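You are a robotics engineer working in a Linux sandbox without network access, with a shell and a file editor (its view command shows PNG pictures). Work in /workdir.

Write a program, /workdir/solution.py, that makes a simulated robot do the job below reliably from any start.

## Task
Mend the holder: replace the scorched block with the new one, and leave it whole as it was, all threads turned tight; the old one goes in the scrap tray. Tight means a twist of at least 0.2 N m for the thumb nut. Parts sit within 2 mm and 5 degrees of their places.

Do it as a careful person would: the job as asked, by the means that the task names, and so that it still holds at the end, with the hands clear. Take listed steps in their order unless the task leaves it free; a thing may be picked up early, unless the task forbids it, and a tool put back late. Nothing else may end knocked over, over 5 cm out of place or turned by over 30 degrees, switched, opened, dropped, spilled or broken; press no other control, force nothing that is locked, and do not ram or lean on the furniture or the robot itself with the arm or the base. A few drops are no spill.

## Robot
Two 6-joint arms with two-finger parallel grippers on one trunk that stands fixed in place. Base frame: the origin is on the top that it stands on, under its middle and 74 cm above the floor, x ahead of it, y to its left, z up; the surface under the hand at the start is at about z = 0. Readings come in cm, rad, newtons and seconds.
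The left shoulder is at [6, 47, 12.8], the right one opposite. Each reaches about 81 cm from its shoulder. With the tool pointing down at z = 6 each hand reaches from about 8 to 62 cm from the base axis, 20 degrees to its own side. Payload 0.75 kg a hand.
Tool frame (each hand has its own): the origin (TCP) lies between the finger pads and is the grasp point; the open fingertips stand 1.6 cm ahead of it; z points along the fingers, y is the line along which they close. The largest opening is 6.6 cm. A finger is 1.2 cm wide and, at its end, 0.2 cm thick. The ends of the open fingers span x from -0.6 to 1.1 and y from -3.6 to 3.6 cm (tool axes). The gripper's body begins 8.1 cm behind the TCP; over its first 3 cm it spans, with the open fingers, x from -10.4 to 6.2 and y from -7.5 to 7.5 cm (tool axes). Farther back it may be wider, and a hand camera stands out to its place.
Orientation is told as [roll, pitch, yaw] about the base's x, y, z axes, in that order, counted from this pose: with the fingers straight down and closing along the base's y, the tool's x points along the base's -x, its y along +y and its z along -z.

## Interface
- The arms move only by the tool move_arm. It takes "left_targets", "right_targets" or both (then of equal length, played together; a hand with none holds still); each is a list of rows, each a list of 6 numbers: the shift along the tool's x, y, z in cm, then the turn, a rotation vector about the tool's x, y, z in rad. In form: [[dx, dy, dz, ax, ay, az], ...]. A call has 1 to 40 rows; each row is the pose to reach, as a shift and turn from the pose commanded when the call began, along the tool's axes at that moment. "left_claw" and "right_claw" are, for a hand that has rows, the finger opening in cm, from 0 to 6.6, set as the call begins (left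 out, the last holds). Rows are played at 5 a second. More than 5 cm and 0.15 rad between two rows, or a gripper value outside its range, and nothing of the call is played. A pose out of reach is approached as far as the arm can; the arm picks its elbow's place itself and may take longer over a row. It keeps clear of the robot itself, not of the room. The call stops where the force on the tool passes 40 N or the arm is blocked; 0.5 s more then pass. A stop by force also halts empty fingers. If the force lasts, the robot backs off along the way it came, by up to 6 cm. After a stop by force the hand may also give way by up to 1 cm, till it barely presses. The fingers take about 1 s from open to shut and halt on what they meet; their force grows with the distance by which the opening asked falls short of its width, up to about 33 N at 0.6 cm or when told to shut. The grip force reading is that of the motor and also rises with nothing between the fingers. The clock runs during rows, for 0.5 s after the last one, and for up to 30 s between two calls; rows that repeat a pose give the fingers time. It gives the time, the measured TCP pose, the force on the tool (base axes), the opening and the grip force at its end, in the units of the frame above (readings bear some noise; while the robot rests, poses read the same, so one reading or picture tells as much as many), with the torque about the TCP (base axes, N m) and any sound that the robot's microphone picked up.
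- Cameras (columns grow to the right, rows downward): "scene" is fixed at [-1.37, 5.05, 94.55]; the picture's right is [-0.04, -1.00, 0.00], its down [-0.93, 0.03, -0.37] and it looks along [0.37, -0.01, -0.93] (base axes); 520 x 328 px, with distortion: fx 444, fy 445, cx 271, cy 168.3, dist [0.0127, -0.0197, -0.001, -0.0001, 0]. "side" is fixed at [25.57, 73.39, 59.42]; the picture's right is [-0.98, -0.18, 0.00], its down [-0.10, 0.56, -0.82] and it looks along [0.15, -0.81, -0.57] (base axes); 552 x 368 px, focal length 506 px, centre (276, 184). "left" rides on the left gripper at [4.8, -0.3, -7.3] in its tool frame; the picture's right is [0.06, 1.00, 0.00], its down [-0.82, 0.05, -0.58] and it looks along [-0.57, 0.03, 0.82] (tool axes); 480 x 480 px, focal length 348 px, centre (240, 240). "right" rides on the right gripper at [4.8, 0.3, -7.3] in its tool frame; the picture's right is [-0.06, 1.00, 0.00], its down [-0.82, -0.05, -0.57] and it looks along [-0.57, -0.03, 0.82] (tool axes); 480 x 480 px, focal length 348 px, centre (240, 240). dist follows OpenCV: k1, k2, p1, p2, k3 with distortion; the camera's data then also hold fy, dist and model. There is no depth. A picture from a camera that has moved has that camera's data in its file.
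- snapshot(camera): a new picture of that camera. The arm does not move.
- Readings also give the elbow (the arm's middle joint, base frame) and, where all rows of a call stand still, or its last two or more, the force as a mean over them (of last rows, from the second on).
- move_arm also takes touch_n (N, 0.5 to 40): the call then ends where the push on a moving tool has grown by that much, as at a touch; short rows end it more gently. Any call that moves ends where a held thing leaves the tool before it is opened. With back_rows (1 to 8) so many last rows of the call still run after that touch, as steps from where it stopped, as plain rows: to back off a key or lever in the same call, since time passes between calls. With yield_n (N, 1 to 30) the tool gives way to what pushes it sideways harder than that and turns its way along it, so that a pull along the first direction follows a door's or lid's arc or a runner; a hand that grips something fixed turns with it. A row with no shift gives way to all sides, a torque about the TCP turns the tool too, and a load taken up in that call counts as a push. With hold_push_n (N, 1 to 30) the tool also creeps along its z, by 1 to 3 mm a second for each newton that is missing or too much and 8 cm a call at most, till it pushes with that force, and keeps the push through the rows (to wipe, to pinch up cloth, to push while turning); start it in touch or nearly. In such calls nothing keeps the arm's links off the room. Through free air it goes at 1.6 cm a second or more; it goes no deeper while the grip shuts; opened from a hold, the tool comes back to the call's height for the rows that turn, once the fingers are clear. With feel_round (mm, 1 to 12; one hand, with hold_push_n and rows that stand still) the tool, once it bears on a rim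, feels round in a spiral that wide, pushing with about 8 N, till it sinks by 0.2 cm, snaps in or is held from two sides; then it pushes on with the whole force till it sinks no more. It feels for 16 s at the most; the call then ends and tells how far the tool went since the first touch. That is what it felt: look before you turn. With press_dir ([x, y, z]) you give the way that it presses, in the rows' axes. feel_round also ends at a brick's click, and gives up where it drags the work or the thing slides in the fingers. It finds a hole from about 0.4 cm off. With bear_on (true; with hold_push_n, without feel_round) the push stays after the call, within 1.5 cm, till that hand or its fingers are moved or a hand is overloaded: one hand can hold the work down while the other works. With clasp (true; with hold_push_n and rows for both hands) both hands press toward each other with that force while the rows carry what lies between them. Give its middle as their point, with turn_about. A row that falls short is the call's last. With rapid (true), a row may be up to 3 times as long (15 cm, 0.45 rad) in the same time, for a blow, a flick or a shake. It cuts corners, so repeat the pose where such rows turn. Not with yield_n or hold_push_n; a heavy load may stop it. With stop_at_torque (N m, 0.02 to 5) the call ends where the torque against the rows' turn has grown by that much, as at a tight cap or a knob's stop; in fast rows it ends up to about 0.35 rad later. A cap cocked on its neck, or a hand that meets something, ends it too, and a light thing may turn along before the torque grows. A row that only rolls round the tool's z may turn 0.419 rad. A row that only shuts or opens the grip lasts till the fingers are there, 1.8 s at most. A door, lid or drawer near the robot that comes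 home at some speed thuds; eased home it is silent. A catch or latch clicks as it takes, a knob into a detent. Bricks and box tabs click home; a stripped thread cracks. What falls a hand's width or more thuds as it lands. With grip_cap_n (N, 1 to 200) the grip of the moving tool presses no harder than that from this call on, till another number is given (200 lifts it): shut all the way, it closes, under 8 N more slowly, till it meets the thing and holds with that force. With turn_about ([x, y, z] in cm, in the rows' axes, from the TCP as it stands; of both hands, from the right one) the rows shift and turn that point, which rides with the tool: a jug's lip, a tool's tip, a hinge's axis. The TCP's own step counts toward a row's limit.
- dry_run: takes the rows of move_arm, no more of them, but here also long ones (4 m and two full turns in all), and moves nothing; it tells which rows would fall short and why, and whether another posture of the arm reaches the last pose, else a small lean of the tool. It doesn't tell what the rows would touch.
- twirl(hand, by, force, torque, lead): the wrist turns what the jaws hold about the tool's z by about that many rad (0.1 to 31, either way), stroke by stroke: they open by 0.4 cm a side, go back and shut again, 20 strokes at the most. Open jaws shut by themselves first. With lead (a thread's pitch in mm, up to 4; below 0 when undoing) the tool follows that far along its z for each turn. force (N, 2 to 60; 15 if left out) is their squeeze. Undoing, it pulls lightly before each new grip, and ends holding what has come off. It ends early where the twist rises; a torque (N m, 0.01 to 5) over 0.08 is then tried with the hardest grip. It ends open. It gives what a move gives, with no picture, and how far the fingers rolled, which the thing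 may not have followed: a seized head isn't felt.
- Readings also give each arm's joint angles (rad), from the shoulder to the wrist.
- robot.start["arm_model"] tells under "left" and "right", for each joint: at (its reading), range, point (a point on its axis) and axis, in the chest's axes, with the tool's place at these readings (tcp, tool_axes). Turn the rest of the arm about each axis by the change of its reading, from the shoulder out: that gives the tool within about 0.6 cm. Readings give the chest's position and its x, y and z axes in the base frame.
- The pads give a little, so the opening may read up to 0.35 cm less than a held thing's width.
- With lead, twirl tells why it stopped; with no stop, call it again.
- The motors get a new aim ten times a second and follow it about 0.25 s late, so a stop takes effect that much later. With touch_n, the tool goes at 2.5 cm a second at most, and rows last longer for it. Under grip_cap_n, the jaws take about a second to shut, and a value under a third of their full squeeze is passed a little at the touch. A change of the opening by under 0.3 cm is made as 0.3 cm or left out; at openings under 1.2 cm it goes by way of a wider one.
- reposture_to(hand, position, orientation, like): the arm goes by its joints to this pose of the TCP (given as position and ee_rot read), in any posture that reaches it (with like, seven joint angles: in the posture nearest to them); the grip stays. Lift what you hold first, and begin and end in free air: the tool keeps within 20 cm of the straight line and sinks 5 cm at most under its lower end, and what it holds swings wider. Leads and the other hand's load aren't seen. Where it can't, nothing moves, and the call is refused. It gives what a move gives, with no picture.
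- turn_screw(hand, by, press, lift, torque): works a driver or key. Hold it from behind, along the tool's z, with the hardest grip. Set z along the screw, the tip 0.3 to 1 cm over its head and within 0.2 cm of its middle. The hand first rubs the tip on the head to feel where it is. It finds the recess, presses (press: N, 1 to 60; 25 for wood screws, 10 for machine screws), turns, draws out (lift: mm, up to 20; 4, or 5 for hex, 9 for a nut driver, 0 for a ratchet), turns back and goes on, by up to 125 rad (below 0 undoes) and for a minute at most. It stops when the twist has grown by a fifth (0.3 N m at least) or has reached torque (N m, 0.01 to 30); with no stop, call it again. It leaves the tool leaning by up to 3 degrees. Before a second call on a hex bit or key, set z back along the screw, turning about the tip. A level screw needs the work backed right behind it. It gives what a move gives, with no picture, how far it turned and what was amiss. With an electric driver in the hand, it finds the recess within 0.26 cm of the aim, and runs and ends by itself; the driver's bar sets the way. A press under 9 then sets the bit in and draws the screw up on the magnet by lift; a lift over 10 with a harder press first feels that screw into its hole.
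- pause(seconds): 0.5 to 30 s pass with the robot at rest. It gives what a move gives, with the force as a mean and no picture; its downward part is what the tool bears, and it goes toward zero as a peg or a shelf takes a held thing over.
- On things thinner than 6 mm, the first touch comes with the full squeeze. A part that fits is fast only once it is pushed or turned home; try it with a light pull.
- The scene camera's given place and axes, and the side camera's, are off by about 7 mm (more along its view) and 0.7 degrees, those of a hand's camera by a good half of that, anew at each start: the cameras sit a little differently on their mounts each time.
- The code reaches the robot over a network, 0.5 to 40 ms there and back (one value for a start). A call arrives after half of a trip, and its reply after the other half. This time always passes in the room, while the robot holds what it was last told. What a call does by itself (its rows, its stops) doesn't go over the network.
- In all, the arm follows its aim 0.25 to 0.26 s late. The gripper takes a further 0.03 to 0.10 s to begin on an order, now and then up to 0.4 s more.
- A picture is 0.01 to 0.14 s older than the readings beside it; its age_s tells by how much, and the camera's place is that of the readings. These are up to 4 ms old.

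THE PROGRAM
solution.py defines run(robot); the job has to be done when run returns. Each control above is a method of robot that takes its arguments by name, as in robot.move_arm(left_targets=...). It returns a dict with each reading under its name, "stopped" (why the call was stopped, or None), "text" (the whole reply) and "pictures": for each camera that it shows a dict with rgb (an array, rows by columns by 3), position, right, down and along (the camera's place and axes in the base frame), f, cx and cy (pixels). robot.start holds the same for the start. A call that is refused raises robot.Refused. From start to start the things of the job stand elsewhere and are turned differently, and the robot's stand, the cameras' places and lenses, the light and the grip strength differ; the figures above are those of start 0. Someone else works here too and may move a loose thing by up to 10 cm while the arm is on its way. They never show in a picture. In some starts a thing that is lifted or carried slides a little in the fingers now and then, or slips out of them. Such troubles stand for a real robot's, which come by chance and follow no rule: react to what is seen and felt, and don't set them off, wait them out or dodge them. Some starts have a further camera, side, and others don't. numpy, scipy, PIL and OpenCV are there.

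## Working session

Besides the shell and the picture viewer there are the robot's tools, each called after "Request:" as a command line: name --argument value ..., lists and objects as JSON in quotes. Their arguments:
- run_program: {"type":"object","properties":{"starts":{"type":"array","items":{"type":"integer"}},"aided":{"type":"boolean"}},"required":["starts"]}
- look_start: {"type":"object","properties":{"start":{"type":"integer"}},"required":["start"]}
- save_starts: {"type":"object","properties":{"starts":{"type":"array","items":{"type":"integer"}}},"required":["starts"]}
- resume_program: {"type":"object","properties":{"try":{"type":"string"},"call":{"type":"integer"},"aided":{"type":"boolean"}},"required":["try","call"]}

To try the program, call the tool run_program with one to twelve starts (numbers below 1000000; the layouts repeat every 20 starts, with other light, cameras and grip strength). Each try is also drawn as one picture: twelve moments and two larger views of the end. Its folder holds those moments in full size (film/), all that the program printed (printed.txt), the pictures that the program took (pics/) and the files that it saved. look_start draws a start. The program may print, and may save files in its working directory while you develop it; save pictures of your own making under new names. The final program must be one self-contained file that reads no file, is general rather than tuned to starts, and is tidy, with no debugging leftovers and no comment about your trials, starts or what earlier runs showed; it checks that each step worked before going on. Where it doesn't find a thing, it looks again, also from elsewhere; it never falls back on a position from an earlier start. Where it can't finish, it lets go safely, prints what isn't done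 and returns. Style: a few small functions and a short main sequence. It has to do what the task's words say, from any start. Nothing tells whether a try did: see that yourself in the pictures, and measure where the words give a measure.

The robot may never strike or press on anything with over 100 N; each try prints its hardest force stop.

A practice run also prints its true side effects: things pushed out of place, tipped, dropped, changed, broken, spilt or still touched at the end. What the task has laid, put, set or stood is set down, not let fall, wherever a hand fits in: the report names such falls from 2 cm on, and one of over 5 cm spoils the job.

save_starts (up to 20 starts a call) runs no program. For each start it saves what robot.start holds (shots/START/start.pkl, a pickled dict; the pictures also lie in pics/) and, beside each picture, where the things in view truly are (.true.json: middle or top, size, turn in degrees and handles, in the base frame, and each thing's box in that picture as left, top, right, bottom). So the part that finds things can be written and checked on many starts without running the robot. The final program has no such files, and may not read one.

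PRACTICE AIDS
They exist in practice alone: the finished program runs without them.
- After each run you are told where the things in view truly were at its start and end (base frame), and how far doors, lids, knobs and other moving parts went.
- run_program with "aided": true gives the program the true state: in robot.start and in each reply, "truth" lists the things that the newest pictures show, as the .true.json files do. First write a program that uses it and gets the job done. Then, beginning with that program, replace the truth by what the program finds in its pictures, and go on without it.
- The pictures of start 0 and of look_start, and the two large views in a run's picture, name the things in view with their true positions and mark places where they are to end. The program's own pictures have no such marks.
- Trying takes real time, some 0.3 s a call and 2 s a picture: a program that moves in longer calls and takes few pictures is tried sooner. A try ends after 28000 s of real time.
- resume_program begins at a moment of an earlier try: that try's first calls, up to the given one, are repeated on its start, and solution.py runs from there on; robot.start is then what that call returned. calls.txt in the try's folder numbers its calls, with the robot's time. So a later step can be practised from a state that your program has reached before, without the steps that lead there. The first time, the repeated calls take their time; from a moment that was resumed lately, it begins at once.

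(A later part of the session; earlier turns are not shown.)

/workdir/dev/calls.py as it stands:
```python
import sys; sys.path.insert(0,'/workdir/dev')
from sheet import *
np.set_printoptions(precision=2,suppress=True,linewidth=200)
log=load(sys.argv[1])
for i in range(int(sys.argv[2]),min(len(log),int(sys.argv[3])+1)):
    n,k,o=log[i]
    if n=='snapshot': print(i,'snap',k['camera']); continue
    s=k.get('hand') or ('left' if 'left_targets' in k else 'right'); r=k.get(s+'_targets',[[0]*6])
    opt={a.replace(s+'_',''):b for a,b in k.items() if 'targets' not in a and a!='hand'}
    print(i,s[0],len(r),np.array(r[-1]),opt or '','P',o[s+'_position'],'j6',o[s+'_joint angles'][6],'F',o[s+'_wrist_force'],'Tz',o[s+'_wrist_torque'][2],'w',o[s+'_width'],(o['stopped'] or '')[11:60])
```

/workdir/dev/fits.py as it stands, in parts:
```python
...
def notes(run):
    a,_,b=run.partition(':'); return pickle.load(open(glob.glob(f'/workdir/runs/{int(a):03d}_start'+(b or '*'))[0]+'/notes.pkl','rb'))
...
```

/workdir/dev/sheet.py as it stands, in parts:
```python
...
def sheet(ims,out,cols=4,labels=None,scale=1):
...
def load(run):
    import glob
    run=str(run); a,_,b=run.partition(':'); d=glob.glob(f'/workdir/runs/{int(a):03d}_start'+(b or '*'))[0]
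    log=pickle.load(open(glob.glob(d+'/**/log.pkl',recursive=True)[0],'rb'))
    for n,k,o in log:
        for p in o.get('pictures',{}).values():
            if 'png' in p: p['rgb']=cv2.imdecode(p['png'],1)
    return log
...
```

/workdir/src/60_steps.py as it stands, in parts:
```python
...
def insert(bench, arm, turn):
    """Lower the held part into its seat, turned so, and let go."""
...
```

Request:
run_program --starts '[31,40,43,48,46,49,52,53,55,56,57,59]'

```text
start 31: the program ran to its end; ended at 747 s after 511 calls; force stops 0; side effects: none; picture: runs/020_start31/film.png
truly, at the start (base frame, cm): block middle [48.5, 21.0, 1.7], turned 173.0 degrees; connector nest middle [29.5, 0.0, 4.2], turned -90.0 degrees; thumb nut middle [29.5, 6.4, 4.6], turned -90.0 degrees; thumb nut middle [29.5, -6.4, 4.6], turned -90.0 degrees; scorched block middle [29.5, 0.0, 3.1], turned -90.0 degrees; scrap tray top [23.6, -22.8, 0.4], turned -125.0 degrees; scrap tray middle [23.6, -22.8, 1.4], turned -125.0 degrees; test holder leaflet middle [55.5, -9.0, 13.3], turned -84.0 degrees
truly, at the end (base frame, cm): block middle [29.5, 0.0, 3.1], turned 90.0 degrees; connector nest middle [29.5, 0.0, 4.2], turned -90.0 degrees; thumb nut middle [29.5, 6.4, 4.6], turned 33.0 degrees; thumb nut middle [29.5, -6.4, 4.6], turned 173.0 degrees; scorched block middle [22.9, -23.7, 2.1], turned -124.0 degrees; scrap tray top [23.6, -22.8, 0.4], turned -125.0 degrees; parts bin middle [37.0, -57.0, 5.0], turned -92.0 degrees; scrap tray middle [23.6, -22.8, 1.4], turned -125.0 degrees
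The holder is mended.

start 40: the program ran to its end; ended at 757 s after 526 calls; force stops 0; side effects: none; picture: runs/020_start40/film.png
truly, at the start (base frame, cm): block middle [38.4, 3.7, 1.7], turned -133.0 degrees; connector nest middle [29.5, 10.0, 4.2], turned -90.0 degrees; thumb nut middle [29.5, 16.4, 4.6], turned -90.0 degrees; thumb nut middle [29.5, 3.6, 4.6], turned -90.0 degrees; scorched block middle [29.5, 10.0, 3.1], turned -90.0 degrees; scrap tray top [32.6, -14.4, 0.4], turned -105.0 degrees; scrap tray middle [32.6, -14.4, 1.4], turned -105.0 degrees; test holder leaflet middle [63.0, 9.6, 13.3], turned -101.0 degrees; parts bin middle [37.0, -47.0, 5.0], turned -92.0 degrees
truly, at the end (base frame, cm): block middle [29.5, 10.0, 3.1], turned -90.0 degrees; connector nest middle [29.5, 10.0, 4.2], turned -90.0 degrees; thumb nut middle [29.5, 16.4, 4.6], turned 37.0 degrees; thumb nut middle [29.5, 3.6, 4.6], turned 38.0 degrees; scorched block middle [32.6, -14.2, 2.1], turned -105.0 degrees; scrap tray top [32.6, -14.4, 0.4], turned -105.0 degrees; parts bin middle [37.0, -47.0, 5.0], turned -92.0 degrees; parts bin middle [37.0, 66.0, 5.0], turned -88.0 degrees; scrap tray middle [32.6, -14.4, 1.4], turned -105.0 degrees
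[269] Trouble: the new block is not where it was
The holder is mended.

start 43: the program ran to its end; ended at 688 s after 477 calls; force stops 0; side effects: none; picture: runs/020_start43/film.png
truly, at the start (base frame, cm): block middle [39.1, 8.4, 1.7], turned -36.0 degrees; connector nest middle [29.5, 15.0, 4.2], turned -90.0 degrees; thumb nut middle [29.5, 21.4, 4.6], turned -90.0 degrees; thumb nut middle [29.5, 8.6, 4.6], turned -90.0 degrees; scorched block middle [29.5, 15.0, 3.1], turned -90.0 degrees; scrap tray top [25.3, -6.9, 0.4], turned -70.0 degrees; scrap tray middle [25.3, -6.9, 1.4], turned -70.0 degrees; test holder leaflet middle [59.1, 2.6, 13.3], turned -79.0 degrees; parts bin middle [37.0, 71.0, 5.0], turned -88.0 degrees; parts bin middle [37.0, -42.0, 5.0], turned -92.0 degrees
truly, at the end (base frame, cm): block middle [29.5, 15.0, 3.1], turned -90.0 degrees; connector nest middle [29.5, 15.0, 4.2], turned -90.0 degrees; thumb nut middle [29.5, 21.4, 4.6], turned 43.0 degrees; thumb nut middle [29.5, 8.6, 4.6], turned 35.0 degrees; scorched block middle [25.2, -6.6, 2.1], turned -70.0 degrees; scrap tray top [25.3, -6.9, 0.4], turned -70.0 degrees; parts bin middle [37.0, -42.0, 5.0], turned -92.0 degrees; parts bin middle [37.0, 71.0, 5.0], turned -88.0 degrees
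The holder is mended.

start 48: the program ran to its end; ended at 700 s after 483 calls; force stops 0; side effects: none; picture: runs/020_start48/film.png
truly, at the start (base frame, cm): block middle [41.9, 16.9, 1.7], turned 93.0 degrees; connector nest middle [29.5, 10.0, 4.2], turned -90.0 degrees; thumb nut middle [29.5, 16.4, 4.6], turned -90.0 degrees; thumb nut middle [29.5, 3.6, 4.6], turned -90.0 degrees; scorched block middle [29.5, 10.0, 3.1], turned -90.0 degrees; scrap tray top [36.6, -11.1, 0.4], turned -85.0 degrees; test holder leaflet middle [56.8, 17.0, 13.3], turned -88.0 degrees; scrap tray middle [36.6, -11.1, 1.4], turned -85.0 degrees
truly, at the end (base frame, cm): block middle [29.5, 10.0, 3.1], turned 90.0 degrees; connector nest middle [29.5, 10.0, 4.2], turned -90.0 degrees; thumb nut middle [29.5, 16.4, 4.6], turned 27.0 degrees; thumb nut middle [29.5, 3.6, 4.6], turned 47.0 degrees; scorched block middle [36.8, -10.9, 2.1], turned -85.0 degrees; scrap tray top [36.6, -11.1, 0.4], turned -85.0 degrees; parts bin middle [37.0, -47.0, 5.0], turned -92.0 degrees; parts bin middle [37.0, 66.0, 5.0], turned -88.0 degrees; scrap tray middle [36.6, -11.1, 1.4], turned -85.0 degrees; harness clip middle [63.9, -44.6, 1.2], turned -20.0 degrees
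The holder is mended.

start 46: the program ran to its end; ended at 762 s after 519 calls; force stops 0; side effects: none; picture: runs/020_start46/film.png
truly, at the start (base frame, cm): block middle [26.2, 17.0, 1.7], turned 169.0 degrees; connector nest middle [29.5, 5.0, 4.2], turned -90.0 degrees; thumb nut middle [29.5, 11.4, 4.6], turned -90.0 degrees; thumb nut middle [29.5, -1.4, 4.6], turned -90.0 degrees; scorched block middle [29.5, 5.0, 3.1], turned -90.0 degrees; scrap tray top [42.1, 6.0, 0.4], turned -106.0 degrees; scrap tray middle [42.1, 6.0, 1.4], turned -106.0 degrees; test holder leaflet middle [62.0, 0.1, 13.3], turned -93.0 degrees; parts bin middle [37.0, 61.0, 5.0], turned -88.0 degrees
truly, at the end (base frame, cm): block middle [29.5, 5.0, 3.1], turned 90.0 degrees; connector nest middle [29.5, 5.0, 4.2], turned -90.0 degrees; thumb nut middle [29.5, 11.4, 4.6], turned 38.0 degrees; thumb nut middle [29.5, -1.4, 4.6], turned 176.0 degrees; scorched block middle [42.6, 6.4, 2.1], turned -105.0 degrees; scrap tray top [42.1, 6.0, 0.4], turned -106.0 degrees; parts bin middle [37.0, -52.0, 5.0], turned -92.0 degrees; parts bin middle [37.0, 61.0, 5.0], turned -88.0 degrees
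The holder is mended.

start 49: the program ran to its end; ended at 733 s after 509 calls; force stops 0; side effects: none; picture: runs/020_start49/film.png
truly, at the start (base frame, cm): block middle [24.0, 18.3, 1.7], turned 81.0 degrees; connector nest middle [29.5, 10.0, 4.2], turned -90.0 degrees; thumb nut middle [29.5, 16.4, 4.6], turned -90.0 degrees; thumb nut middle [29.5, 3.6, 4.6], turned -90.0 degrees; scorched block middle [29.5, 10.0, 3.1], turned -90.0 degrees; scrap tray top [24.4, -16.3, 0.4], turned -123.0 degrees; scrap tray middle [24.4, -16.3, 1.4], turned -123.0 degrees; test holder leaflet middle [59.3, 15.1, 13.3], turned -78.0 degrees
truly, at the end (base frame, cm): block middle [29.5, 10.0, 3.1], turned 90.0 degrees; connector nest middle [29.5, 10.0, 4.2], turned -90.0 degrees; thumb nut middle [29.5, 16.4, 4.6], turned -143.0 degrees; thumb nut middle [29.5, 3.6, 4.6], turned 44.0 degrees; scorched block middle [23.4, -18.0, 2.1], turned -123.0 degrees; scrap tray top [24.4, -16.3, 0.4], turned -123.0 degrees; parts bin middle [37.0, -47.0, 5.0], turned -92.0 degrees; parts bin middle [37.0, 66.0, 5.0], turned -88.0 degrees; scrap tray middle [24.4, -16.3, 1.4], turned -123.0 degrees
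The holder is mended.

start 52: the program ran to its end; ended at 737 s after 509 calls; force stops 0; side effects: none; picture: runs/020_start52/film.png
truly, at the start (base frame, cm): block middle [37.3, 18.1, 1.7], turned 98.0 degrees; connector nest middle [29.5, 0.0, 4.2], turned -90.0 degrees; thumb nut middle [29.5, 6.4, 4.6], turned -90.0 degrees; thumb nut middle [29.5, -6.4, 4.6], turned -90.0 degrees; scorched block middle [29.5, 0.0, 3.1], turned -90.0 degrees; scrap tray top [27.3, -23.5, 0.4], turned -94.0 degrees; scrap tray middle [27.3, -23.5, 1.4], turned -94.0 degrees; test holder leaflet middle [60.6, -4.4, 13.3], turned -91.0 degrees
truly, at the end (base frame, cm): block middle [29.5, 0.0, 3.1], turned 90.0 degrees; connector nest middle [29.5, 0.0, 4.2], turned -90.0 degrees; thumb nut middle [29.5, 6.4, 4.6], turned 45.0 degrees; thumb nut middle [29.5, -6.4, 4.6], turned 162.0 degrees; scorched block middle [27.5, -24.7, 2.1], turned -93.0 degrees; scrap tray top [27.3, -23.5, 0.4], turned -94.0 degrees; parts bin middle [37.0, 56.0, 5.0], turned -88.0 degrees; parts bin middle [37.0, -57.0, 5.0], turned -92.0 degrees; scrap tray middle [27.3, -23.5, 1.4], turned -94.0 degrees
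[316] Trouble: the thumb nut is not where it was
The holder is mended.

start 53: the program ran to its end; ended at 673 s after 463 calls; force stops 0; side effects: none; picture: runs/020_start53/film.png
truly, at the start (base frame, cm): block middle [16.9, 22.2, 1.7], turned -148.0 degrees; connector nest middle [24.5, 15.0, 4.2], turned -90.0 degrees; thumb nut middle [24.5, 21.4, 4.6], turned -90.0 degrees; thumb nut middle [24.5, 8.6, 4.6], turned -90.0 degrees; scorched block middle [24.5, 15.0, 3.1], turned -90.0 degrees; scrap tray top [28.8, -3.2, 0.4], turned -82.0 degrees; parts bin middle [32.0, -42.0, 5.0], turned -92.0 degrees; harness clip middle [58.9, -39.6, 1.2], turned -20.0 degrees; parts bin middle [61.0, -42.0, 5.0], turned -88.0 degrees; harness clip middle [61.1, -44.8, 1.2], turned 10.0 degrees; harness clip middle [67.0, -41.8, 1.2], turned -82.0 degrees; test holder leaflet middle [51.5, 20.8, 13.3], turned -78.0 degrees
truly, at the end (base frame, cm): block middle [24.5, 15.0, 3.1], turned -90.0 degrees; connector nest middle [24.5, 14.9, 4.2], turned -90.0 degrees; thumb nut middle [24.5, 21.4, 4.6], turned 41.0 degrees; thumb nut middle [24.5, 8.6, 4.6], turned 41.0 degrees; scorched block middle [28.7, -2.2, 2.1], turned -81.0 degrees; scrap tray top [28.8, -3.2, 0.4], turned -82.0 degrees; parts bin middle [32.0, -42.0, 5.0], turned -92.0 degrees; parts bin middle [32.0, 71.0, 5.0], turned -88.0 degrees; test holder leaflet middle [51.5, 20.8, 13.3], turned -78.0 degrees; harness clip middle [58.9, -39.6, 1.2], turned -20.0 degrees; harness clip middle [61.1, -44.8, 1.2], turned 10.0 degrees; parts bin middle [61.0, -42.0, 5.0], turned -88.0 degrees
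The holder is mended.

start 55: the program ran to its end; ended at 741 s after 502 calls; force stops 0; side effects: none; picture: runs/020_start55/film.png
truly, at the start (base frame, cm): block middle [32.8, 9.7, 1.7], turned -67.0 degrees; connector nest middle [24.5, 10.0, 4.2], turned -90.0 degrees; thumb nut middle [24.5, 16.4, 4.6], turned -90.0 degrees; thumb nut middle [24.5, 3.6, 4.6], turned -90.0 degrees; scorched block middle [24.5, 10.0, 3.1], turned -90.0 degrees; scrap tray top [21.7, -12.0, 0.4], turned -57.0 degrees; test holder leaflet middle [52.9, 17.8, 13.3], turned -89.0 degrees; scrap tray middle [21.7, -12.0, 1.4], turned -57.0 degrees
truly, at the end (base frame, cm): block middle [24.5, 10.0, 3.1], turned -90.0 degrees; connector nest middle [24.5, 9.9, 4.2], turned -90.0 degrees; thumb nut middle [24.5, 16.4, 4.6], turned -17.0 degrees; thumb nut middle [29.5, -0.1, 1.4], turned 161.0 degrees; scorched block middle [22.5, -12.1, 2.1], turned -58.0 degrees; scrap tray top [21.7, -12.0, 0.4], turned -57.0 degrees; parts bin middle [32.0, -47.0, 5.0], turned -92.0 degrees; parts bin middle [32.0, 66.0, 5.0], turned -88.0 degrees; harness clip middle [58.9, -44.6, 1.2], turned -20.0 degrees; parts bin middle [61.0, -47.0, 5.0], turned -88.0 degrees; scrap tray middle [21.7, -12.0, 1.4], turned -57.0 degrees; harness clip middle [61.1, -49.8, 1.2], turned 10.0 degrees; test holder leaflet middle [52.9, 17.8, 13.3], turned -89.0 degrees
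[197] Trouble: the nest slipped out of the fingers
[240] Trouble: the scorched block slipped out of the fingers
[338] Trouble: the thumb nut slipped out of the fingers
[349] Trouble: the thumb nut is not where it was
[360] Trouble: the thumb nut is not where it was
[371] Trouble: the thumb nut is not where it was
[379] Trouble: the thumb nut is not where it was
[386] Trouble: the thumb nut is not where it was
[397] Trouble: the thumb nut is not where it was
Not done: screw the thumb nuts on tight; check the result

start 56: the program ran to its end; ended at 672 s after 448 calls; force stops 0; side effects: none; picture: runs/020_start56/film.png
truly, at the start (base frame, cm): block middle [21.7, 13.7, 1.7], turned -128.0 degrees; connector nest middle [29.5, 0.0, 4.2], turned -90.0 degrees; thumb nut middle [29.5, 6.4, 4.6], turned -90.0 degrees; thumb nut middle [29.5, -6.4, 4.6], turned -90.0 degrees; scorched block middle [29.5, 0.0, 3.1], turned -90.0 degrees; scrap tray top [28.1, -24.5, 0.4], turned -117.0 degrees; scrap tray middle [28.1, -24.5, 1.4], turned -117.0 degrees; test holder leaflet middle [54.4, 4.2, 13.3], turned -93.0 degrees
truly, at the end (base frame, cm): block middle [29.5, 0.0, 3.1], turned -90.0 degrees; connector nest middle [29.5, 0.1, 4.2], turned -90.0 degrees; thumb nut middle [29.5, 6.4, 4.6], turned 40.0 degrees; thumb nut middle [29.5, -6.4, 4.6], turned -179.0 degrees; scorched block middle [27.8, -25.4, 2.1], turned -118.0 degrees; scrap tray top [28.1, -24.5, 0.4], turned -117.0 degrees; parts bin middle [37.0, 56.0, 5.0], turned -88.0 degrees; parts bin middle [37.0, -57.0, 5.0], turned -92.0 degrees; scrap tray middle [28.1, -24.5, 1.4], turned -117.0 degrees
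The holder is mended.

start 57: the program ran to its end; ended at 753 s after 547 calls; force stops 0; side effects: none; picture: runs/020_start57/film.png
truly, at the start (base frame, cm): block middle [18.5, 2.8, 1.7], turned -38.0 degrees; connector nest middle [24.5, 10.0, 4.2], turned -90.0 degrees; thumb nut middle [24.5, 16.4, 4.6], turned -90.0 degrees; thumb nut middle [24.5, 3.6, 4.6], turned -90.0 degrees; scorched block middle [24.5, 10.0, 3.1], turned -90.0 degrees; scrap tray top [27.2, -10.9, 0.4], turned -76.0 degrees; scrap tray middle [27.2, -10.9, 1.4], turned -76.0 degrees; test holder leaflet middle [53.1, 14.6, 13.3], turned -100.0 degrees; parts bin middle [32.0, 66.0, 5.0], turned -88.0 degrees
truly, at the end (base frame, cm): block middle [24.5, 10.0, 3.1], turned -90.0 degrees; connector nest middle [24.5, 9.9, 4.2], turned -90.0 degrees; thumb nut middle [15.2, 16.6, 0.8], turned -123.0 degrees; thumb nut middle [24.5, 3.6, 4.6], turned 144.0 degrees; scorched block middle [27.3, -11.0, 2.1], turned -76.0 degrees; scrap tray top [27.2, -10.9, 0.4], turned -76.0 degrees; parts bin middle [32.0, -47.0, 5.0], turned -92.0 degrees; parts bin middle [32.0, 66.0, 5.0], turned -88.0 degrees; scrap tray middle [27.2, -10.9, 1.4], turned -76.0 degrees; harness clip middle [58.9, -44.6, 1.2], turned -20.0 degrees; parts bin middle [61.0, -47.0, 5.0], turned -88.0 degrees; harness clip middle [61.1, -49.8, 1.2], turned 10.0 degrees
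[417] Trouble: the thumb nut is not where it was
[453] Trouble: a thumb nut sits askew in the fingers
[482] Trouble: the thumb nut is out of reach
[497] Trouble: the thumb nut is out of reach
[512] Trouble: the thumb nut is out of reach
[527] Trouble: the thumb nut is out of reach
[542] Trouble: the thumb nut is out of reach
Not done: screw the thumb nuts on tight; check the result

start 59: the program ran to its end; ended at 382 s after 240 calls; force stops 0; side effects: none; picture: runs/020_start59/film.png
truly, at the start (base frame, cm): block middle [12.6, 3.3, 1.7], turned 36.0 degrees; connector nest middle [24.5, 0.0, 4.2], turned -90.0 degrees; thumb nut middle [24.5, 6.4, 4.6], turned -90.0 degrees; thumb nut middle [24.5, -6.4, 4.6], turned -90.0 degrees; scorched block middle [24.5, 0.0, 3.1], turned -90.0 degrees; scrap tray top [22.0, -24.1, 0.4], turned -97.0 degrees; scrap tray middle [22.0, -24.1, 1.4], turned -97.0 degrees; test holder leaflet middle [55.0, 10.5, 13.3], turned -75.0 degrees
truly, at the end (base frame, cm): block middle [12.6, 3.3, 1.7], turned 36.0 degrees; connector nest middle [10.2, -13.7, 1.8], turned -90.0 degrees; thumb nut middle [24.4, 15.4, 0.8], turned -171.0 degrees; thumb nut middle [33.9, -6.2, 0.8], turned -169.0 degrees; scorched block middle [21.9, -24.9, 2.1], turned -97.0 degrees; scrap tray top [22.0, -24.1, 0.4], turned -97.0 degrees; parts bin middle [32.0, 56.0, 5.0], turned -88.0 degrees; parts bin middle [32.0, -57.0, 5.0], turned -92.0 degrees; scrap tray middle [22.0, -24.1, 1.4], turned -97.0 degrees; harness clip middle [58.9, -54.6, 1.2], turned -20.0 degrees; parts bin middle [61.0, -57.0, 5.0], turned -88.0 degrees
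[234] Trouble: the new block is out of reach
[235] Trouble: the new block is out of reach
[236] Trouble: the new block is out of reach
[237] Trouble: the new block is out of reach
[238] Trouble: the new block is out of reach
[239] Trouble: the new block is out of reach
[240] Trouble: the new block is out of reach
Not done: fit the new block; fit the nest; screw the thumb nuts on tight; check the result
```

```bash
cd /workdir; cat > dev/t.sh <<'EOF'
#!/bin/sh
awk -v a=$2 -v b=$3 '{n=substr($1,2)+0} n>=a&&n<=b' /workdir/runs/$1/trace.txt | cut -c1-130
EOF
chmod +x dev/t.sh; dev/t.sh 020_start57 405 497 | grep -v share; dev/t.sh 020_start55 318 362 | grep -v share; python3 dev/calls.py 20:55 330 339; python3 dev/fits.py 20:55/349,360,371,379/raw 20:57/417,448,453,470/raw
```

```text
[405] turn 0.45 0.0 0.22 32.5 
[408]  fit Shape 0.86 [ 0.8  0.1 -0.  -0.   0.2 -0. ]
[409]  fit Shape 0.88 [-0.1  0.1 -0.7 -0.1 -0.   0. ]
[409] > screw_on thumb nut
[409] > survey thumb nut
[411] > start_thread thumb nut
[411] > pick thumb nut
[411] > scout thumb nut
[413]  fit nut 0.96 [ 0.2 -1.  -2.8  0.   0.  -0. ]
[413] > straddle thumb nut
[415]  fit nut 0.92 [ 0.5 -0.7 -2.6 -0.   0.  -0. ]
[417]  fit nut 0.0 [ 0.  0.  0. -0.  0.  0.]
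[417]  fit nut 0.1 [-1.  -0.1  0.1  0.  -0.  -0. ]
[417] TROUBLE the thumb nut is not where it was
[417] > let_go
[420] > screw_on thumb nut
[420] > survey thumb nut
[422] > start_thread thumb nut
[422] > pick thumb nut
[422] > scout thumb nut
[425]  fit nut 0.96 [ 0.3 -0.7 -2.3  0.  -0.   0.1]
[425] > straddle thumb nut
[427]  fit nut 0.94 [ 0.4 -0.5 -1.9  0.  -0.   0. ]
[429]  fit nut 0.89 [ 0.6 -0.5 -1.4  0.1 -0.1 -0. ]
[448] held 0.85 [-0.63  0.01  2.18] [ 1.4 -0.6]
[453] held 0.84 [-0.66  0.02  2.21] [ 1.7 -0.7]
[453]  fit Shape 0.7 [ 0.9  0.3 -0.4 -0.   0.2  0.3]
[453] grip [-0.66  0.02  2.21] [ 1.74 -0.7 ]
[453] TROUBLE a thumb nut sits askew in the fingers
[453] > let_go
[453] > set_down left
[455] held 0.85 [-0.66  0.03  2.2 ] [ 1.9 -0.7]
[464] STOP row 6 (left hand): touch
[470] > screw_on thumb nut
[470] > survey thumb nut
[473] > start_thread thumb nut
[473] > pick thumb nut
[473] > scout thumb nut
[476]  fit nut 0.93 [-0.7 -0.6 -3.1  0.1 -0.  -0. ]
[476] > straddle thumb nut
[478]  fit nut 0.91 [-0.6 -1.  -3.7  0.1 -0.  -0. ]
[478] > pick thumb nut
[478] > scout thumb nut
[480]  fit nut 0.93 [-0.3 -0.5 -1.9  0.1 -0.  -0.1]
[480] > straddle thumb nut
[482]  fit nut 0.94 [-0.4 -0.8 -3.6  0.1 -0.   0. ]
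[482] TROUBLE the thumb nut is out of reach
[482] > let_go
[485] > screw_on thumb nut
[485] > survey thumb nut
[488] > start_thread thumb nut
[488] > pick thumb nut
[488] > scout thumb nut
[491]  fit nut 0.93 [-0.5 -1.  -3.2  0.1 -0.   0. ]
[491] > straddle thumb nut
[493]  fit nut 0.93 [-0.3 -0.8 -3.5  0.1 -0.  -0. ]
[493] > pick thumb nut
[493] > scout thumb nut
[495]  fit nut 0.95 [-0.3 -0.4 -1.7  0.1 -0.  -0. ]
[495] > straddle thumb nut
[497]  fit nut 0.87 [-0.2 -0.8 -3.5  0.1 -0.  -0. ]
[497] TROUBLE the thumb nut is out of reach
[497] > let_go
[320]  fit nut 0.94 [ 0.1 -0.1 -1.4  0.   0.   0.1]
[320] > straddle thumb nut
[322]  fit nut 0.85 [-0.   0.  -0.7  0.   0.  -0. ]
[324]  fit nut 0.82 [ 0.3 -0.1 -0.3 -0.   0.   0.1]
[336] held 0.83 [ 0.01 -0.01  1.99] [0.4 0. ]
[338] STOP row 4 (left hand): the held thing left the tool
[338] TROUBLE the thumb nut slipped out of the fingers
[338] > let_go
[341] > screw_on thumb nut
[341] > survey thumb nut
[344] > start_thread thumb nut
[344] > pick thumb nut
[344] > scout thumb nut
[346]  fit nut 0.44 [ 0.8  0.3 -0.9  0.  -0.   0. ]
[346]  fit nut 0.44 [ 0.8  0.3 -0.9  0.  -0.   0. ]
[346]  fit nut 0.36 [ 1.3  0.8 -0.4  0.  -0.   0. ]
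[346] > straddle thumb nut
[349]  fit nut 0.33 [-0.2  0.9 -0.9  0.   0.   0. ]
[349]  fit nut 0.33 [-0.2  0.9 -0.9  0.   0.   0. ]
[349]  fit nut 0.26 [-1.   0.4 -0.5  0.  -0.  -0. ]
[349] TROUBLE the thumb nut is not where it was
[349] > let_go
[352] > screw_on thumb nut
[352] > survey thumb nut
[355] > start_thread thumb nut
[355] > pick thumb nut
[355] > scout thumb nut
[357]  fit nut 0.47 [ 1.6  1.   0.1 -0.  -0.  -0. ]
[357]  fit nut 0.47 [ 1.6  1.   0.1 -0.  -0.  -0. ]
[357]  fit nut 0.4 [ 1.   0.3 -0.8  0.  -0.  -0. ]
[357] > straddle thumb nut
[360]  fit nut 0.36 [-0.7 -1.3  0.2  0.  -0.   0. ]
[360]  fit nut 0.36 [-0.7 -1.3  0.3  0.  -0.   0. ]
[360]  fit nut 0.37 [-0.4 -1.5  0.2  0.  -0.  -0. ]
[360] TROUBLE the thumb nut is not where it was
[360] > let_go
330 l 2 [ 0.18  0.01 -0.21 -0.    0.01  0.01] {'touch_n': 12} P [34.46, 1.17, 1.7] j6 0.894 F [1.6, -3.7, -0.7] Tz 0.05 w 3.93 
331 l 2 [ 0.17  0.04  0.39 -0.01  0.01 -0.  ] {'touch_n': 12} P [34.23, 1.31, 1.72] j6 0.894 F [-0.2, 0.1, -0.7] Tz 0.01 w 3.93 
332 l 2 [-0.33  0.   -0.05  0.01 -0.01 -0.01] {'touch_n': 12} P [34.19, 1.22, 1.75] j6 0.894 F [-0.4, -0.1, 0.0] Tz -0.02 w 3.93 
333 l 2 [-0.21  0.11  0.42 -0.   -0.    0.01] {'touch_n': 12} P [34.4, 1.16, 1.77] j6 0.894 F [-0.9, 2.4, 0.3] Tz -0.02 w 3.93 
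334 l 1 [0. 0. 0. 0. 0. 0.] {'grip_cap_n': 34, 'claw': 0.0} P [34.44, 1.07, 1.79] j6 0.894 F [-1.3, 0.7, -0.5] Tz 0.02 w 2.58 
335 l 4 [-0.13 -0.29 -2.13  0.02 -0.02  0.  ] {'touch_n': 25} P [34.45, 1.08, 2.67] j6 0.89 F [0.4, -1.1, -2.6] Tz 0.02 w 2.58 
336 snap left
337 l 1 [ 0.26  0.38 -0.12 -0.    0.03 -0.  ]  P [34.03, 1.22, 2.93] j6 0.885 F [0.0, 0.0, -0.9] Tz 0.02 w 2.58 
338 l 4 [ 9.79  1.02 -6.13 -0.    0.01  0.  ]  P [24.98, 3.42, 9.45] j6 1.021 F [0.4, -1.5, -0.3] Tz 0.01 w 0.0 row 4 (left hand): the held thing left the tool; 
339 l 2 [-0.14  0.06 -0.76 -0.01 -0.01 -0.  ]  P [25.03, 3.76, 9.66] j6 1.021 F [-0.8, 1.7, -1.6] Tz -0.04 w 0.0 Traceback (most recent call last):
  File "/workdir/dev/fits.py", line 16, in <module>
    rgb=list(log[c][2]['pictures'].values())[0]['rgb']; F=[n for n in N if n[0]=='fit' and n[1]==c and (not name or n[6]==name[0])]
        ~~~~~~~~~~~~~~~~~~~~~~~~~~~~~~~~~~~~^^^
IndexError: list index out of range
```

```bash
cd /workdir; python3 dev/fits.py 20:55/346,349,357,360/raw 20:57/417,429,448,478/raw; python3 dev/calls.py 20:57 429 448;  python3 dev/calls.py 20:57 464 470
```

```text
429 snap left
430 l 3 [-0.95 -0.    1.11 -0.02 -0.01  0.  ] {'touch_n': 12} P [17.56, 30.27, 3.83] j6 1.754 F [-0.3, -0.3, 2.2] Tz 0.07 w 3.88 
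431 l 2 [-0.09 -0.6  -0.32  0.01 -0.    0.01] {'touch_n': 12} P [17.81, 30.29, 3.83] j6 1.754 F [-1.4, 2.0, -0.2] Tz 0.04 w 3.88 
432 l 2 [ 0.04 -0.1  -0.26  0.01  0.   -0.  ] {'touch_n': 12} P [17.79, 30.3, 3.91] j6 1.754 F [-0.9, 1.2, -1.1] Tz 0.04 w 3.88 
433 l 2 [ 0.05  0.18  0.14 -0.    0.   -0.  ] {'touch_n': 12} P [17.79, 30.18, 3.93] j6 1.751 F [0.7, -0.2, -0.5] Tz 0.04 w 3.88 
434 l 2 [-0.13  0.26  0.14 -0.01 -0.01  0.01] {'touch_n': 12} P [17.88, 30.28, 3.94] j6 1.752 F [-0.2, -1.1, -0.4] Tz -0.02 w 3.88 
435 l 2 [ 0.07 -0.12  0.08 -0.    0.   -0.  ] {'touch_n': 12} P [17.89, 30.25, 3.93] j6 1.752 F [-0.6, 0.3, 0.0] Tz 0.04 w 3.88 
436 l 2 [ 0.04  0.05  0.03 -0.    0.   -0.  ] {'touch_n': 12} P [17.87, 30.22, 3.9] j6 1.752 F [-0.3, 0.7, 1.3] Tz -0.04 w 3.88 
437 l 2 [ 0.   -0.02 -0.19  0.01  0.   -0.  ] {'touch_n': 12} P [17.81, 30.35, 3.9] j6 1.752 F [-0.4, 0.9, -0.9] Tz 0.02 w 3.88 
438 l 4 [ 0.09  0.23  2.33 -0.01 -0.    0.  ] {'touch_n': 12} P [17.78, 30.04, 1.9] j6 1.768 F [0.0, -0.4, 0.7] Tz 0.07 w 3.88 
439 l 2 [-0.04 -0.14 -0.41  0.02  0.    0.01] {'touch_n': 12} P [17.88, 30.06, 2.07] j6 1.759 F [1.0, -2.1, -0.4] Tz 0.03 w 3.88 
440 l 2 [ 0.17 -0.12  0.29 -0.02  0.   -0.01] {'touch_n': 12} P [17.62, 30.29, 1.72] j6 1.756 F [-2.1, 1.4, 0.5] Tz 0.0 w 3.88 
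441 l 2 [-0.03 -0.46 -0.57  0.03  0.    0.  ] {'touch_n': 12} P [17.72, 30.0, 2.06] j6 1.749 F [-0.7, -1.6, -0.7] Tz 0.01 w 3.88 
442 l 2 [-0.11  0.78  0.76 -0.04 -0.01  0.01] {'touch_n': 12} P [17.75, 30.17, 1.81] j6 1.749 F [0.6, 0.8, 1.1] Tz 0.02 w 3.88 
443 l 2 [ 0.   -0.27 -0.5   0.03  0.   -0.  ] {'touch_n': 12} P [17.86, 30.02, 2.09] j6 1.749 F [0.5, -1.5, -0.3] Tz 0.07 w 3.88 
444 l 2 [ 0.04  0.13  0.44 -0.02 -0.   -0.  ] {'touch_n': 12} P [17.83, 30.13, 1.74] j6 1.761 F [0.3, 0.5, 0.7] Tz -0.02 w 3.88 
445 l 2 [ 0.04  0.01 -0.47  0.02  0.01 -0.  ] {'touch_n': 12} P [17.72, 29.96, 2.04] j6 1.751 F [0.8, -3.1, -0.4] Tz 0.03 w 3.88 
446 l 1 [0. 0. 0. 0. 0. 0.] {'grip_cap_n': 34, 'claw': 0.0} P [17.79, 30.01, 2.06] j6 1.752 F [0.8, -0.9, 0.1] Tz -0.01 w 2.48 
447 l 4 [ 0.5  -0.4  -1.35  0.01 -0.   -0.02] {'touch_n': 25} P [17.37, 29.95, 3.14] j6 1.792 F [0.2, 0.6, -1.6] Tz -0.02 w 2.48 
448 snap left
464 l 9 [-0.36  0.24  2.24 -0.   -0.01  0.  ] {'touch_n': 4} P [15.08, 15.21, 2.09] j6 2.88 F [0.8, -0.5, -0.8] Tz 0.01 w 2.48 row 6 (left hand): the force on the tool changed 
465 l 2 [ 0.19 -0.05 -0.07  0.    0.01 -0.04]  P [15.07, 15.28, 2.1] j6 2.915 F [0.8, 0.5, 0.3] Tz 0.0 w 2.48 
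466 l 1 [0. 0. 0. 0. 0. 0.] {'grip_cap_n': 34, 'claw': 3.888830756220374} P [15.07, 15.18, 2.1] j6 2.916 F [0.8, -1.4, -0.9] Tz -0.03 w 3.88 
467 l 4 [ 0.49 -0.28 -3.44  0.    0.01 -0.03]  P [15.12, 15.19, 5.06] j6 2.934 F [0.4, 0.6, -1.0] Tz -0.04 w 3.88 
468 l 2 [-0.3   0.12  0.45 -0.   -0.01 -0.03]  P [15.07, 15.26, 5.09] j6 2.976 F [-0.5, 0.5, -0.6] Tz -0.05 w 3.88 
469 l 1 [0. 0. 0. 0. 0. 0.] {'grip_cap_n': 34, 'claw': 4.88} P [15.06, 15.29, 5.09] j6 2.976 F [0.8, 0.9, 0.7] Tz -0.02 w 4.87 
470 l 4 [ 0.33 -0.19 -3.48  0.    0.01 -0.04]  P [15.02, 15.42, 8.03] j6 3.011 F [-0.4, -0.4, -1.9] Tz -0.03 w 4.87 
```

View /workdir/view/a.png

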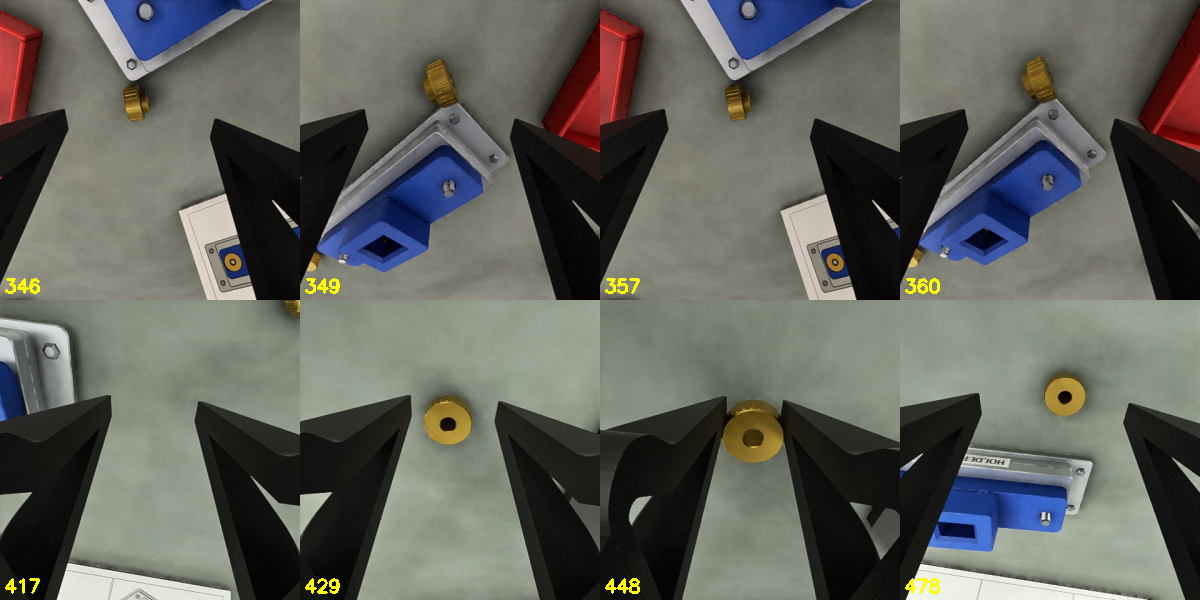

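```bash
cd /workdir; grep -E "fit block" runs/020_start5[36]/trace.txt | cut -c1-70 | head; python3 - <<'EOF'
import sys; sys.path.insert(0,'dev')
from fits import *
def crop(run,c,name,k=0,pad=45):
    log=load(run); N=[n for n in notes(run) if n[1]==c and n[6]==name]; px=N[k][2]; m=(px.min(0)+px.max(0))/2; h=np.ptp(px,axis=0).max()/2+pad*0.4
    rgb=list(log[c][2]['pictures'].values())[0]['rgb']; s=200/h
    return cv2.warpAffine(rgb,np.array([[s,0,200-m[0]*s],[0,s,200-m[1]*s]]),(400,400),flags=cv2.INTER_CUBIC)
ims=[crop('20:55',346,'nut'),crop('20:55',349,'nut')]
for run in('20:53','20:56'):
    cs=sorted({n[1] for n in notes(run) if n[6]=='block'})
    print(run,cs)
    ims+=[crop(run,cs[0],'block'),crop(run,cs[-4],'block')]
sheet(ims,'view/a.png',3)
EOF
```

```text
runs/020_start53/trace.txt:[227]  fit block 0.98 [-0.3 -0.1  1.4 -0.1 
runs/020_start53/trace.txt:[229]  fit block 1.0 [-0.1 -0.1  0.2 -0.1 -
runs/020_start53/trace.txt:[231]  fit block 0.99 [ 0.3 -0.2 -0.5 -0.2 
runs/020_start56/trace.txt:[223]  fit block 0.99 [-0.4 -0.6  0.9 -0.  
runs/020_start56/trace.txt:[225]  fit block 0.98 [-0.1  0.3  0.  -0.  
runs/020_start56/trace.txt:[227]  fit block 0.98 [ 0.1 -0.  -0.2 -0.1 
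20:53 [210, 214, 216, 227, 229, 231, 242, 246]
20:56 [204, 208, 210, 223, 225, 227, 232, 236]
```

```bash
cd /workdir && ls && wc -l src/*.py && cat src/10_head.py src/20_shapes.py
```

```text
dev
mk.sh
pics
runs
shots
solution.py
src
src_v1
src_v2
start0
view
   70 src/10_head.py
  101 src/20_shapes.py
  142 src/30_vision.py
  101 src/35_map.py
  229 src/40_arm.py
  290 src/50_bench.py
  365 src/60_steps.py
 1298 total
"""Mend the test holder: swap its scorched block for the new one.

Lengths are in cm and poses are 4 x 4 matrices in the base frame. Each arm first
calibrates itself on the holder, by fitting the holder's edges in its hand camera.
"""
import itertools

import cv2
import numpy as np
from scipy.optimize import least_squares
from scipy.spatial.transform import Rotation


class Trouble(Exception):
    """A step did not work out."""


# ---------------------------------------------------------------- poses

def pose(place=(0, 0, 0), turn=(0, 0, 0)):
    """The pose with this origin, turned by this rotation vector."""
    T = np.eye(4)
    T[:3, :3], T[:3, 3] = cv2.Rodrigues(np.array(turn, float))[0], place
    return T


def spin(angle):
    return pose(turn=(0, 0, angle))


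def inv(T):
    return np.linalg.inv(T)


def carried(T, points):
    return points @ T[:3, :3].T + T[:3, 3]


def twist(T):
    """A pose as six numbers: origin and rotation vector."""
    return np.r_[T[:3, 3], Rotation.from_matrix(T[:3, :3]).as_rotvec()]


def nudged(T, step):
    """T shifted, and turned about its own origin, along the outer axes."""
    out = pose(turn=step[3:]) @ T
    out[:3, 3] = T[:3, 3] + step[:3]
    return out


def gap(target, T):
    """The nudge that takes T to the target."""
    return np.r_[target[:3, 3] - T[:3, 3], twist(target @ inv(T))[3:]]


def raised(T, dz):
    return pose((0, 0, dz)) @ T


def heading(T):
    return np.arctan2(T[1, 0], T[0, 0])


def norm(v):
    return np.linalg.norm(v, axis=-1)


DOWN = pose(turn=(0, np.pi, 0))


# ---------------------------------------------------------------- what the parts look like

def box(size_x, size_y, radius, foot, top, x=0.0, y=0.0):
    """An upright box with rounded corners; a full radius makes it a cylinder."""
    return np.array([size_x / 2 - radius, size_y / 2 - radius, radius, foot, top, x, y])


def rim(solid, z, step=0.16):
    """Points round a box at height z, and the outward normals there."""
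    half, radius, centre = solid[:2], solid[2], solid[5:]
    points, normals = [], []
    for k, out in enumerate(np.array([[1, 0], [0, 1], [-1, 0], [0, -1]])):
        along = np.array([-out[1], out[0]])
        for share in spread(2 * half[1 - k % 2], step):
            points.append((out + along * (2 * share - 1)) * half + out * radius)
            normals.append(out)
        for angle in spread(max(radius * np.pi / 2, step), step) * np.pi / 2:
            normals.append(out * np.cos(angle) + along * np.sin(angle))
            points.append((out + along) * half + normals[-1] * radius)
    return np.c_[points + centre, np.full(len(points), z)], np.c_[normals, np.zeros(len(points))]


def spread(length, step):
    count = int(round(length / step))
    return (np.arange(count) + 0.5) / max(count, 1)


class Shape:
    """A thing made of boxes. Marks are further edges on it, each the top rim of a box."""

    def __init__(self, solids, marks=(), feet=True):
        self.solids, self.marks, self.feet = list(solids), list(marks), feet
        rims = [rim(s, s[4]) for s in self.solids + self.marks]
        rims += [rim(s, s[3]) for s in self.solids if feet]
        self.points, normals = (np.vstack(part) for part in zip(*rims))
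        self.tangents = np.cross((0, 0, 1), normals)
        self.hull = np.vstack([rim(s, z, 0.4)[0] for s in self.solids for z in s[3:5]])
        self.size = self.hull.max(0) * (2, 2, 1)

    def holds(self, points):
        inside = np.zeros(points.shape[:-1], bool)
        for s in self.solids:
            out = np.abs(points[..., :2] - s[5:]) - s[:2]
            depth = norm(np.maximum(out, 0)) + np.minimum(out.max(-1), 0) - s[2]
            inside |= (depth < -0.005) & (points[..., 2] > s[3] + 0.005) & (points[..., 2] < s[4] - 0.005)
        return inside

    def hides(self, points, eye):
        rays = (eye - points) / norm(eye - points)[:, None]
        return self.holds(points[:, None] + rays[:, None] * np.arange(0.1, 7, 0.2)[:, None]).any(1)

    def edges(self, eye):
        """Points and directions of the edges seen from the eye, upright outlines included."""
        points, tangents = [self.points], [self.tangents]
        for s in self.solids:
            ring = rim(s, 0, 0.04)[0]
            rays = ring - eye
            bearing = np.angle((rays[:, 0] + 1j * rays[:, 1]) / complex(*(s[5:] - eye[:2])))
            heights = s[3] + spread(s[4] - s[3], 0.16)[1:-1] * (s[4] - s[3])
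            for corner in ring[[bearing.argmin(), bearing.argmax()]] if np.ptp(bearing) < 3 else ():
                points.append(corner + np.outer(heights, (0, 0, 1)))
                tangents.append(np.tile((0.0, 0.0, 1.0), (len(heights), 1)))
        points, tangents = np.vstack(points), np.vstack(tangents)
        seen = ~self.hides(points, eye)
        return points[seen], tangents[seen]


class Fingers:
    """The outline of both fingers in the tool frame, as the hand camera sees it."""
    CORNERS = np.array([[1.268, 1.103, -0.5], [0.828, 0.166, 1.658], [0.828, 0.016, 1.658],
                        [-0.16, 0.014, 1.658], [-1.506, 0.391, -2.0]])

    def __init__(self, width):
        self.chains = [(self.CORNERS + (0, width / 2, 0)) * (1, side, 1) for side in (1, -1)]

    def edges(self, eye):
        runs = [(a, b - a) for chain in self.chains for a, b in zip(chain, chain[1:])]
        points = [a + np.outer(spread(norm(d), 0.1), d) for a, d in runs]
        return np.vstack(points), np.vstack([np.tile(d / norm(d), (len(p), 1)) for (_, d), p in zip(runs, points)])


def rod(width, foot, top, y=0.0):
    return box(width, width, width / 2, foot, top, y=y)


def shifted(boxes, T):
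    return [b + (0, 0, 0, T[2, 3], T[2, 3], T[0, 3], T[1, 3]) for b in boxes]


# A thing's frame lies under its middle, with y along its length.
STUDS, STUD_TOP, PITCH = (-6.4, 6.4), 4.54, 0.125
BASE = Shape([box(7.15, 20.07, 0.57, 0, 0.49), box(6.32, 16.3, 0.36, 0.49, 2.4)] + [rod(0.78, 2.4, 4.44, y) for y in STUDS],
             [box(2.96, 3.97, 0, 0, 2.4)] + [rod(0.58, 0, STUD_TOP, y) for y in STUDS], feet=False)
NEST = Shape([box(4.4, 16, 0.62, 0, 1.4), box(4.4, 5.2, 0.34, 1.4, 3.6)],
             [box(2.3, 3.1, 0, 0, 3.6)] + [rod(0.86, 0, 1.4, y) for y in STUDS])
NUT = Shape([rod(2.69, 0.5, 1.59)], [rod(0.89, 0, 1.6)])
BLOCK = Shape([box(2.63, 3.63, 0.2, 0.11, 2.3)])
TRAY = Shape([box(10, 14, 0.1, 0, 2.8)], feet=False)
PINS, TRAY_FLOOR = [box(1.1, 1.9, 0.1, 2.3, 3.4)], 0.4
```

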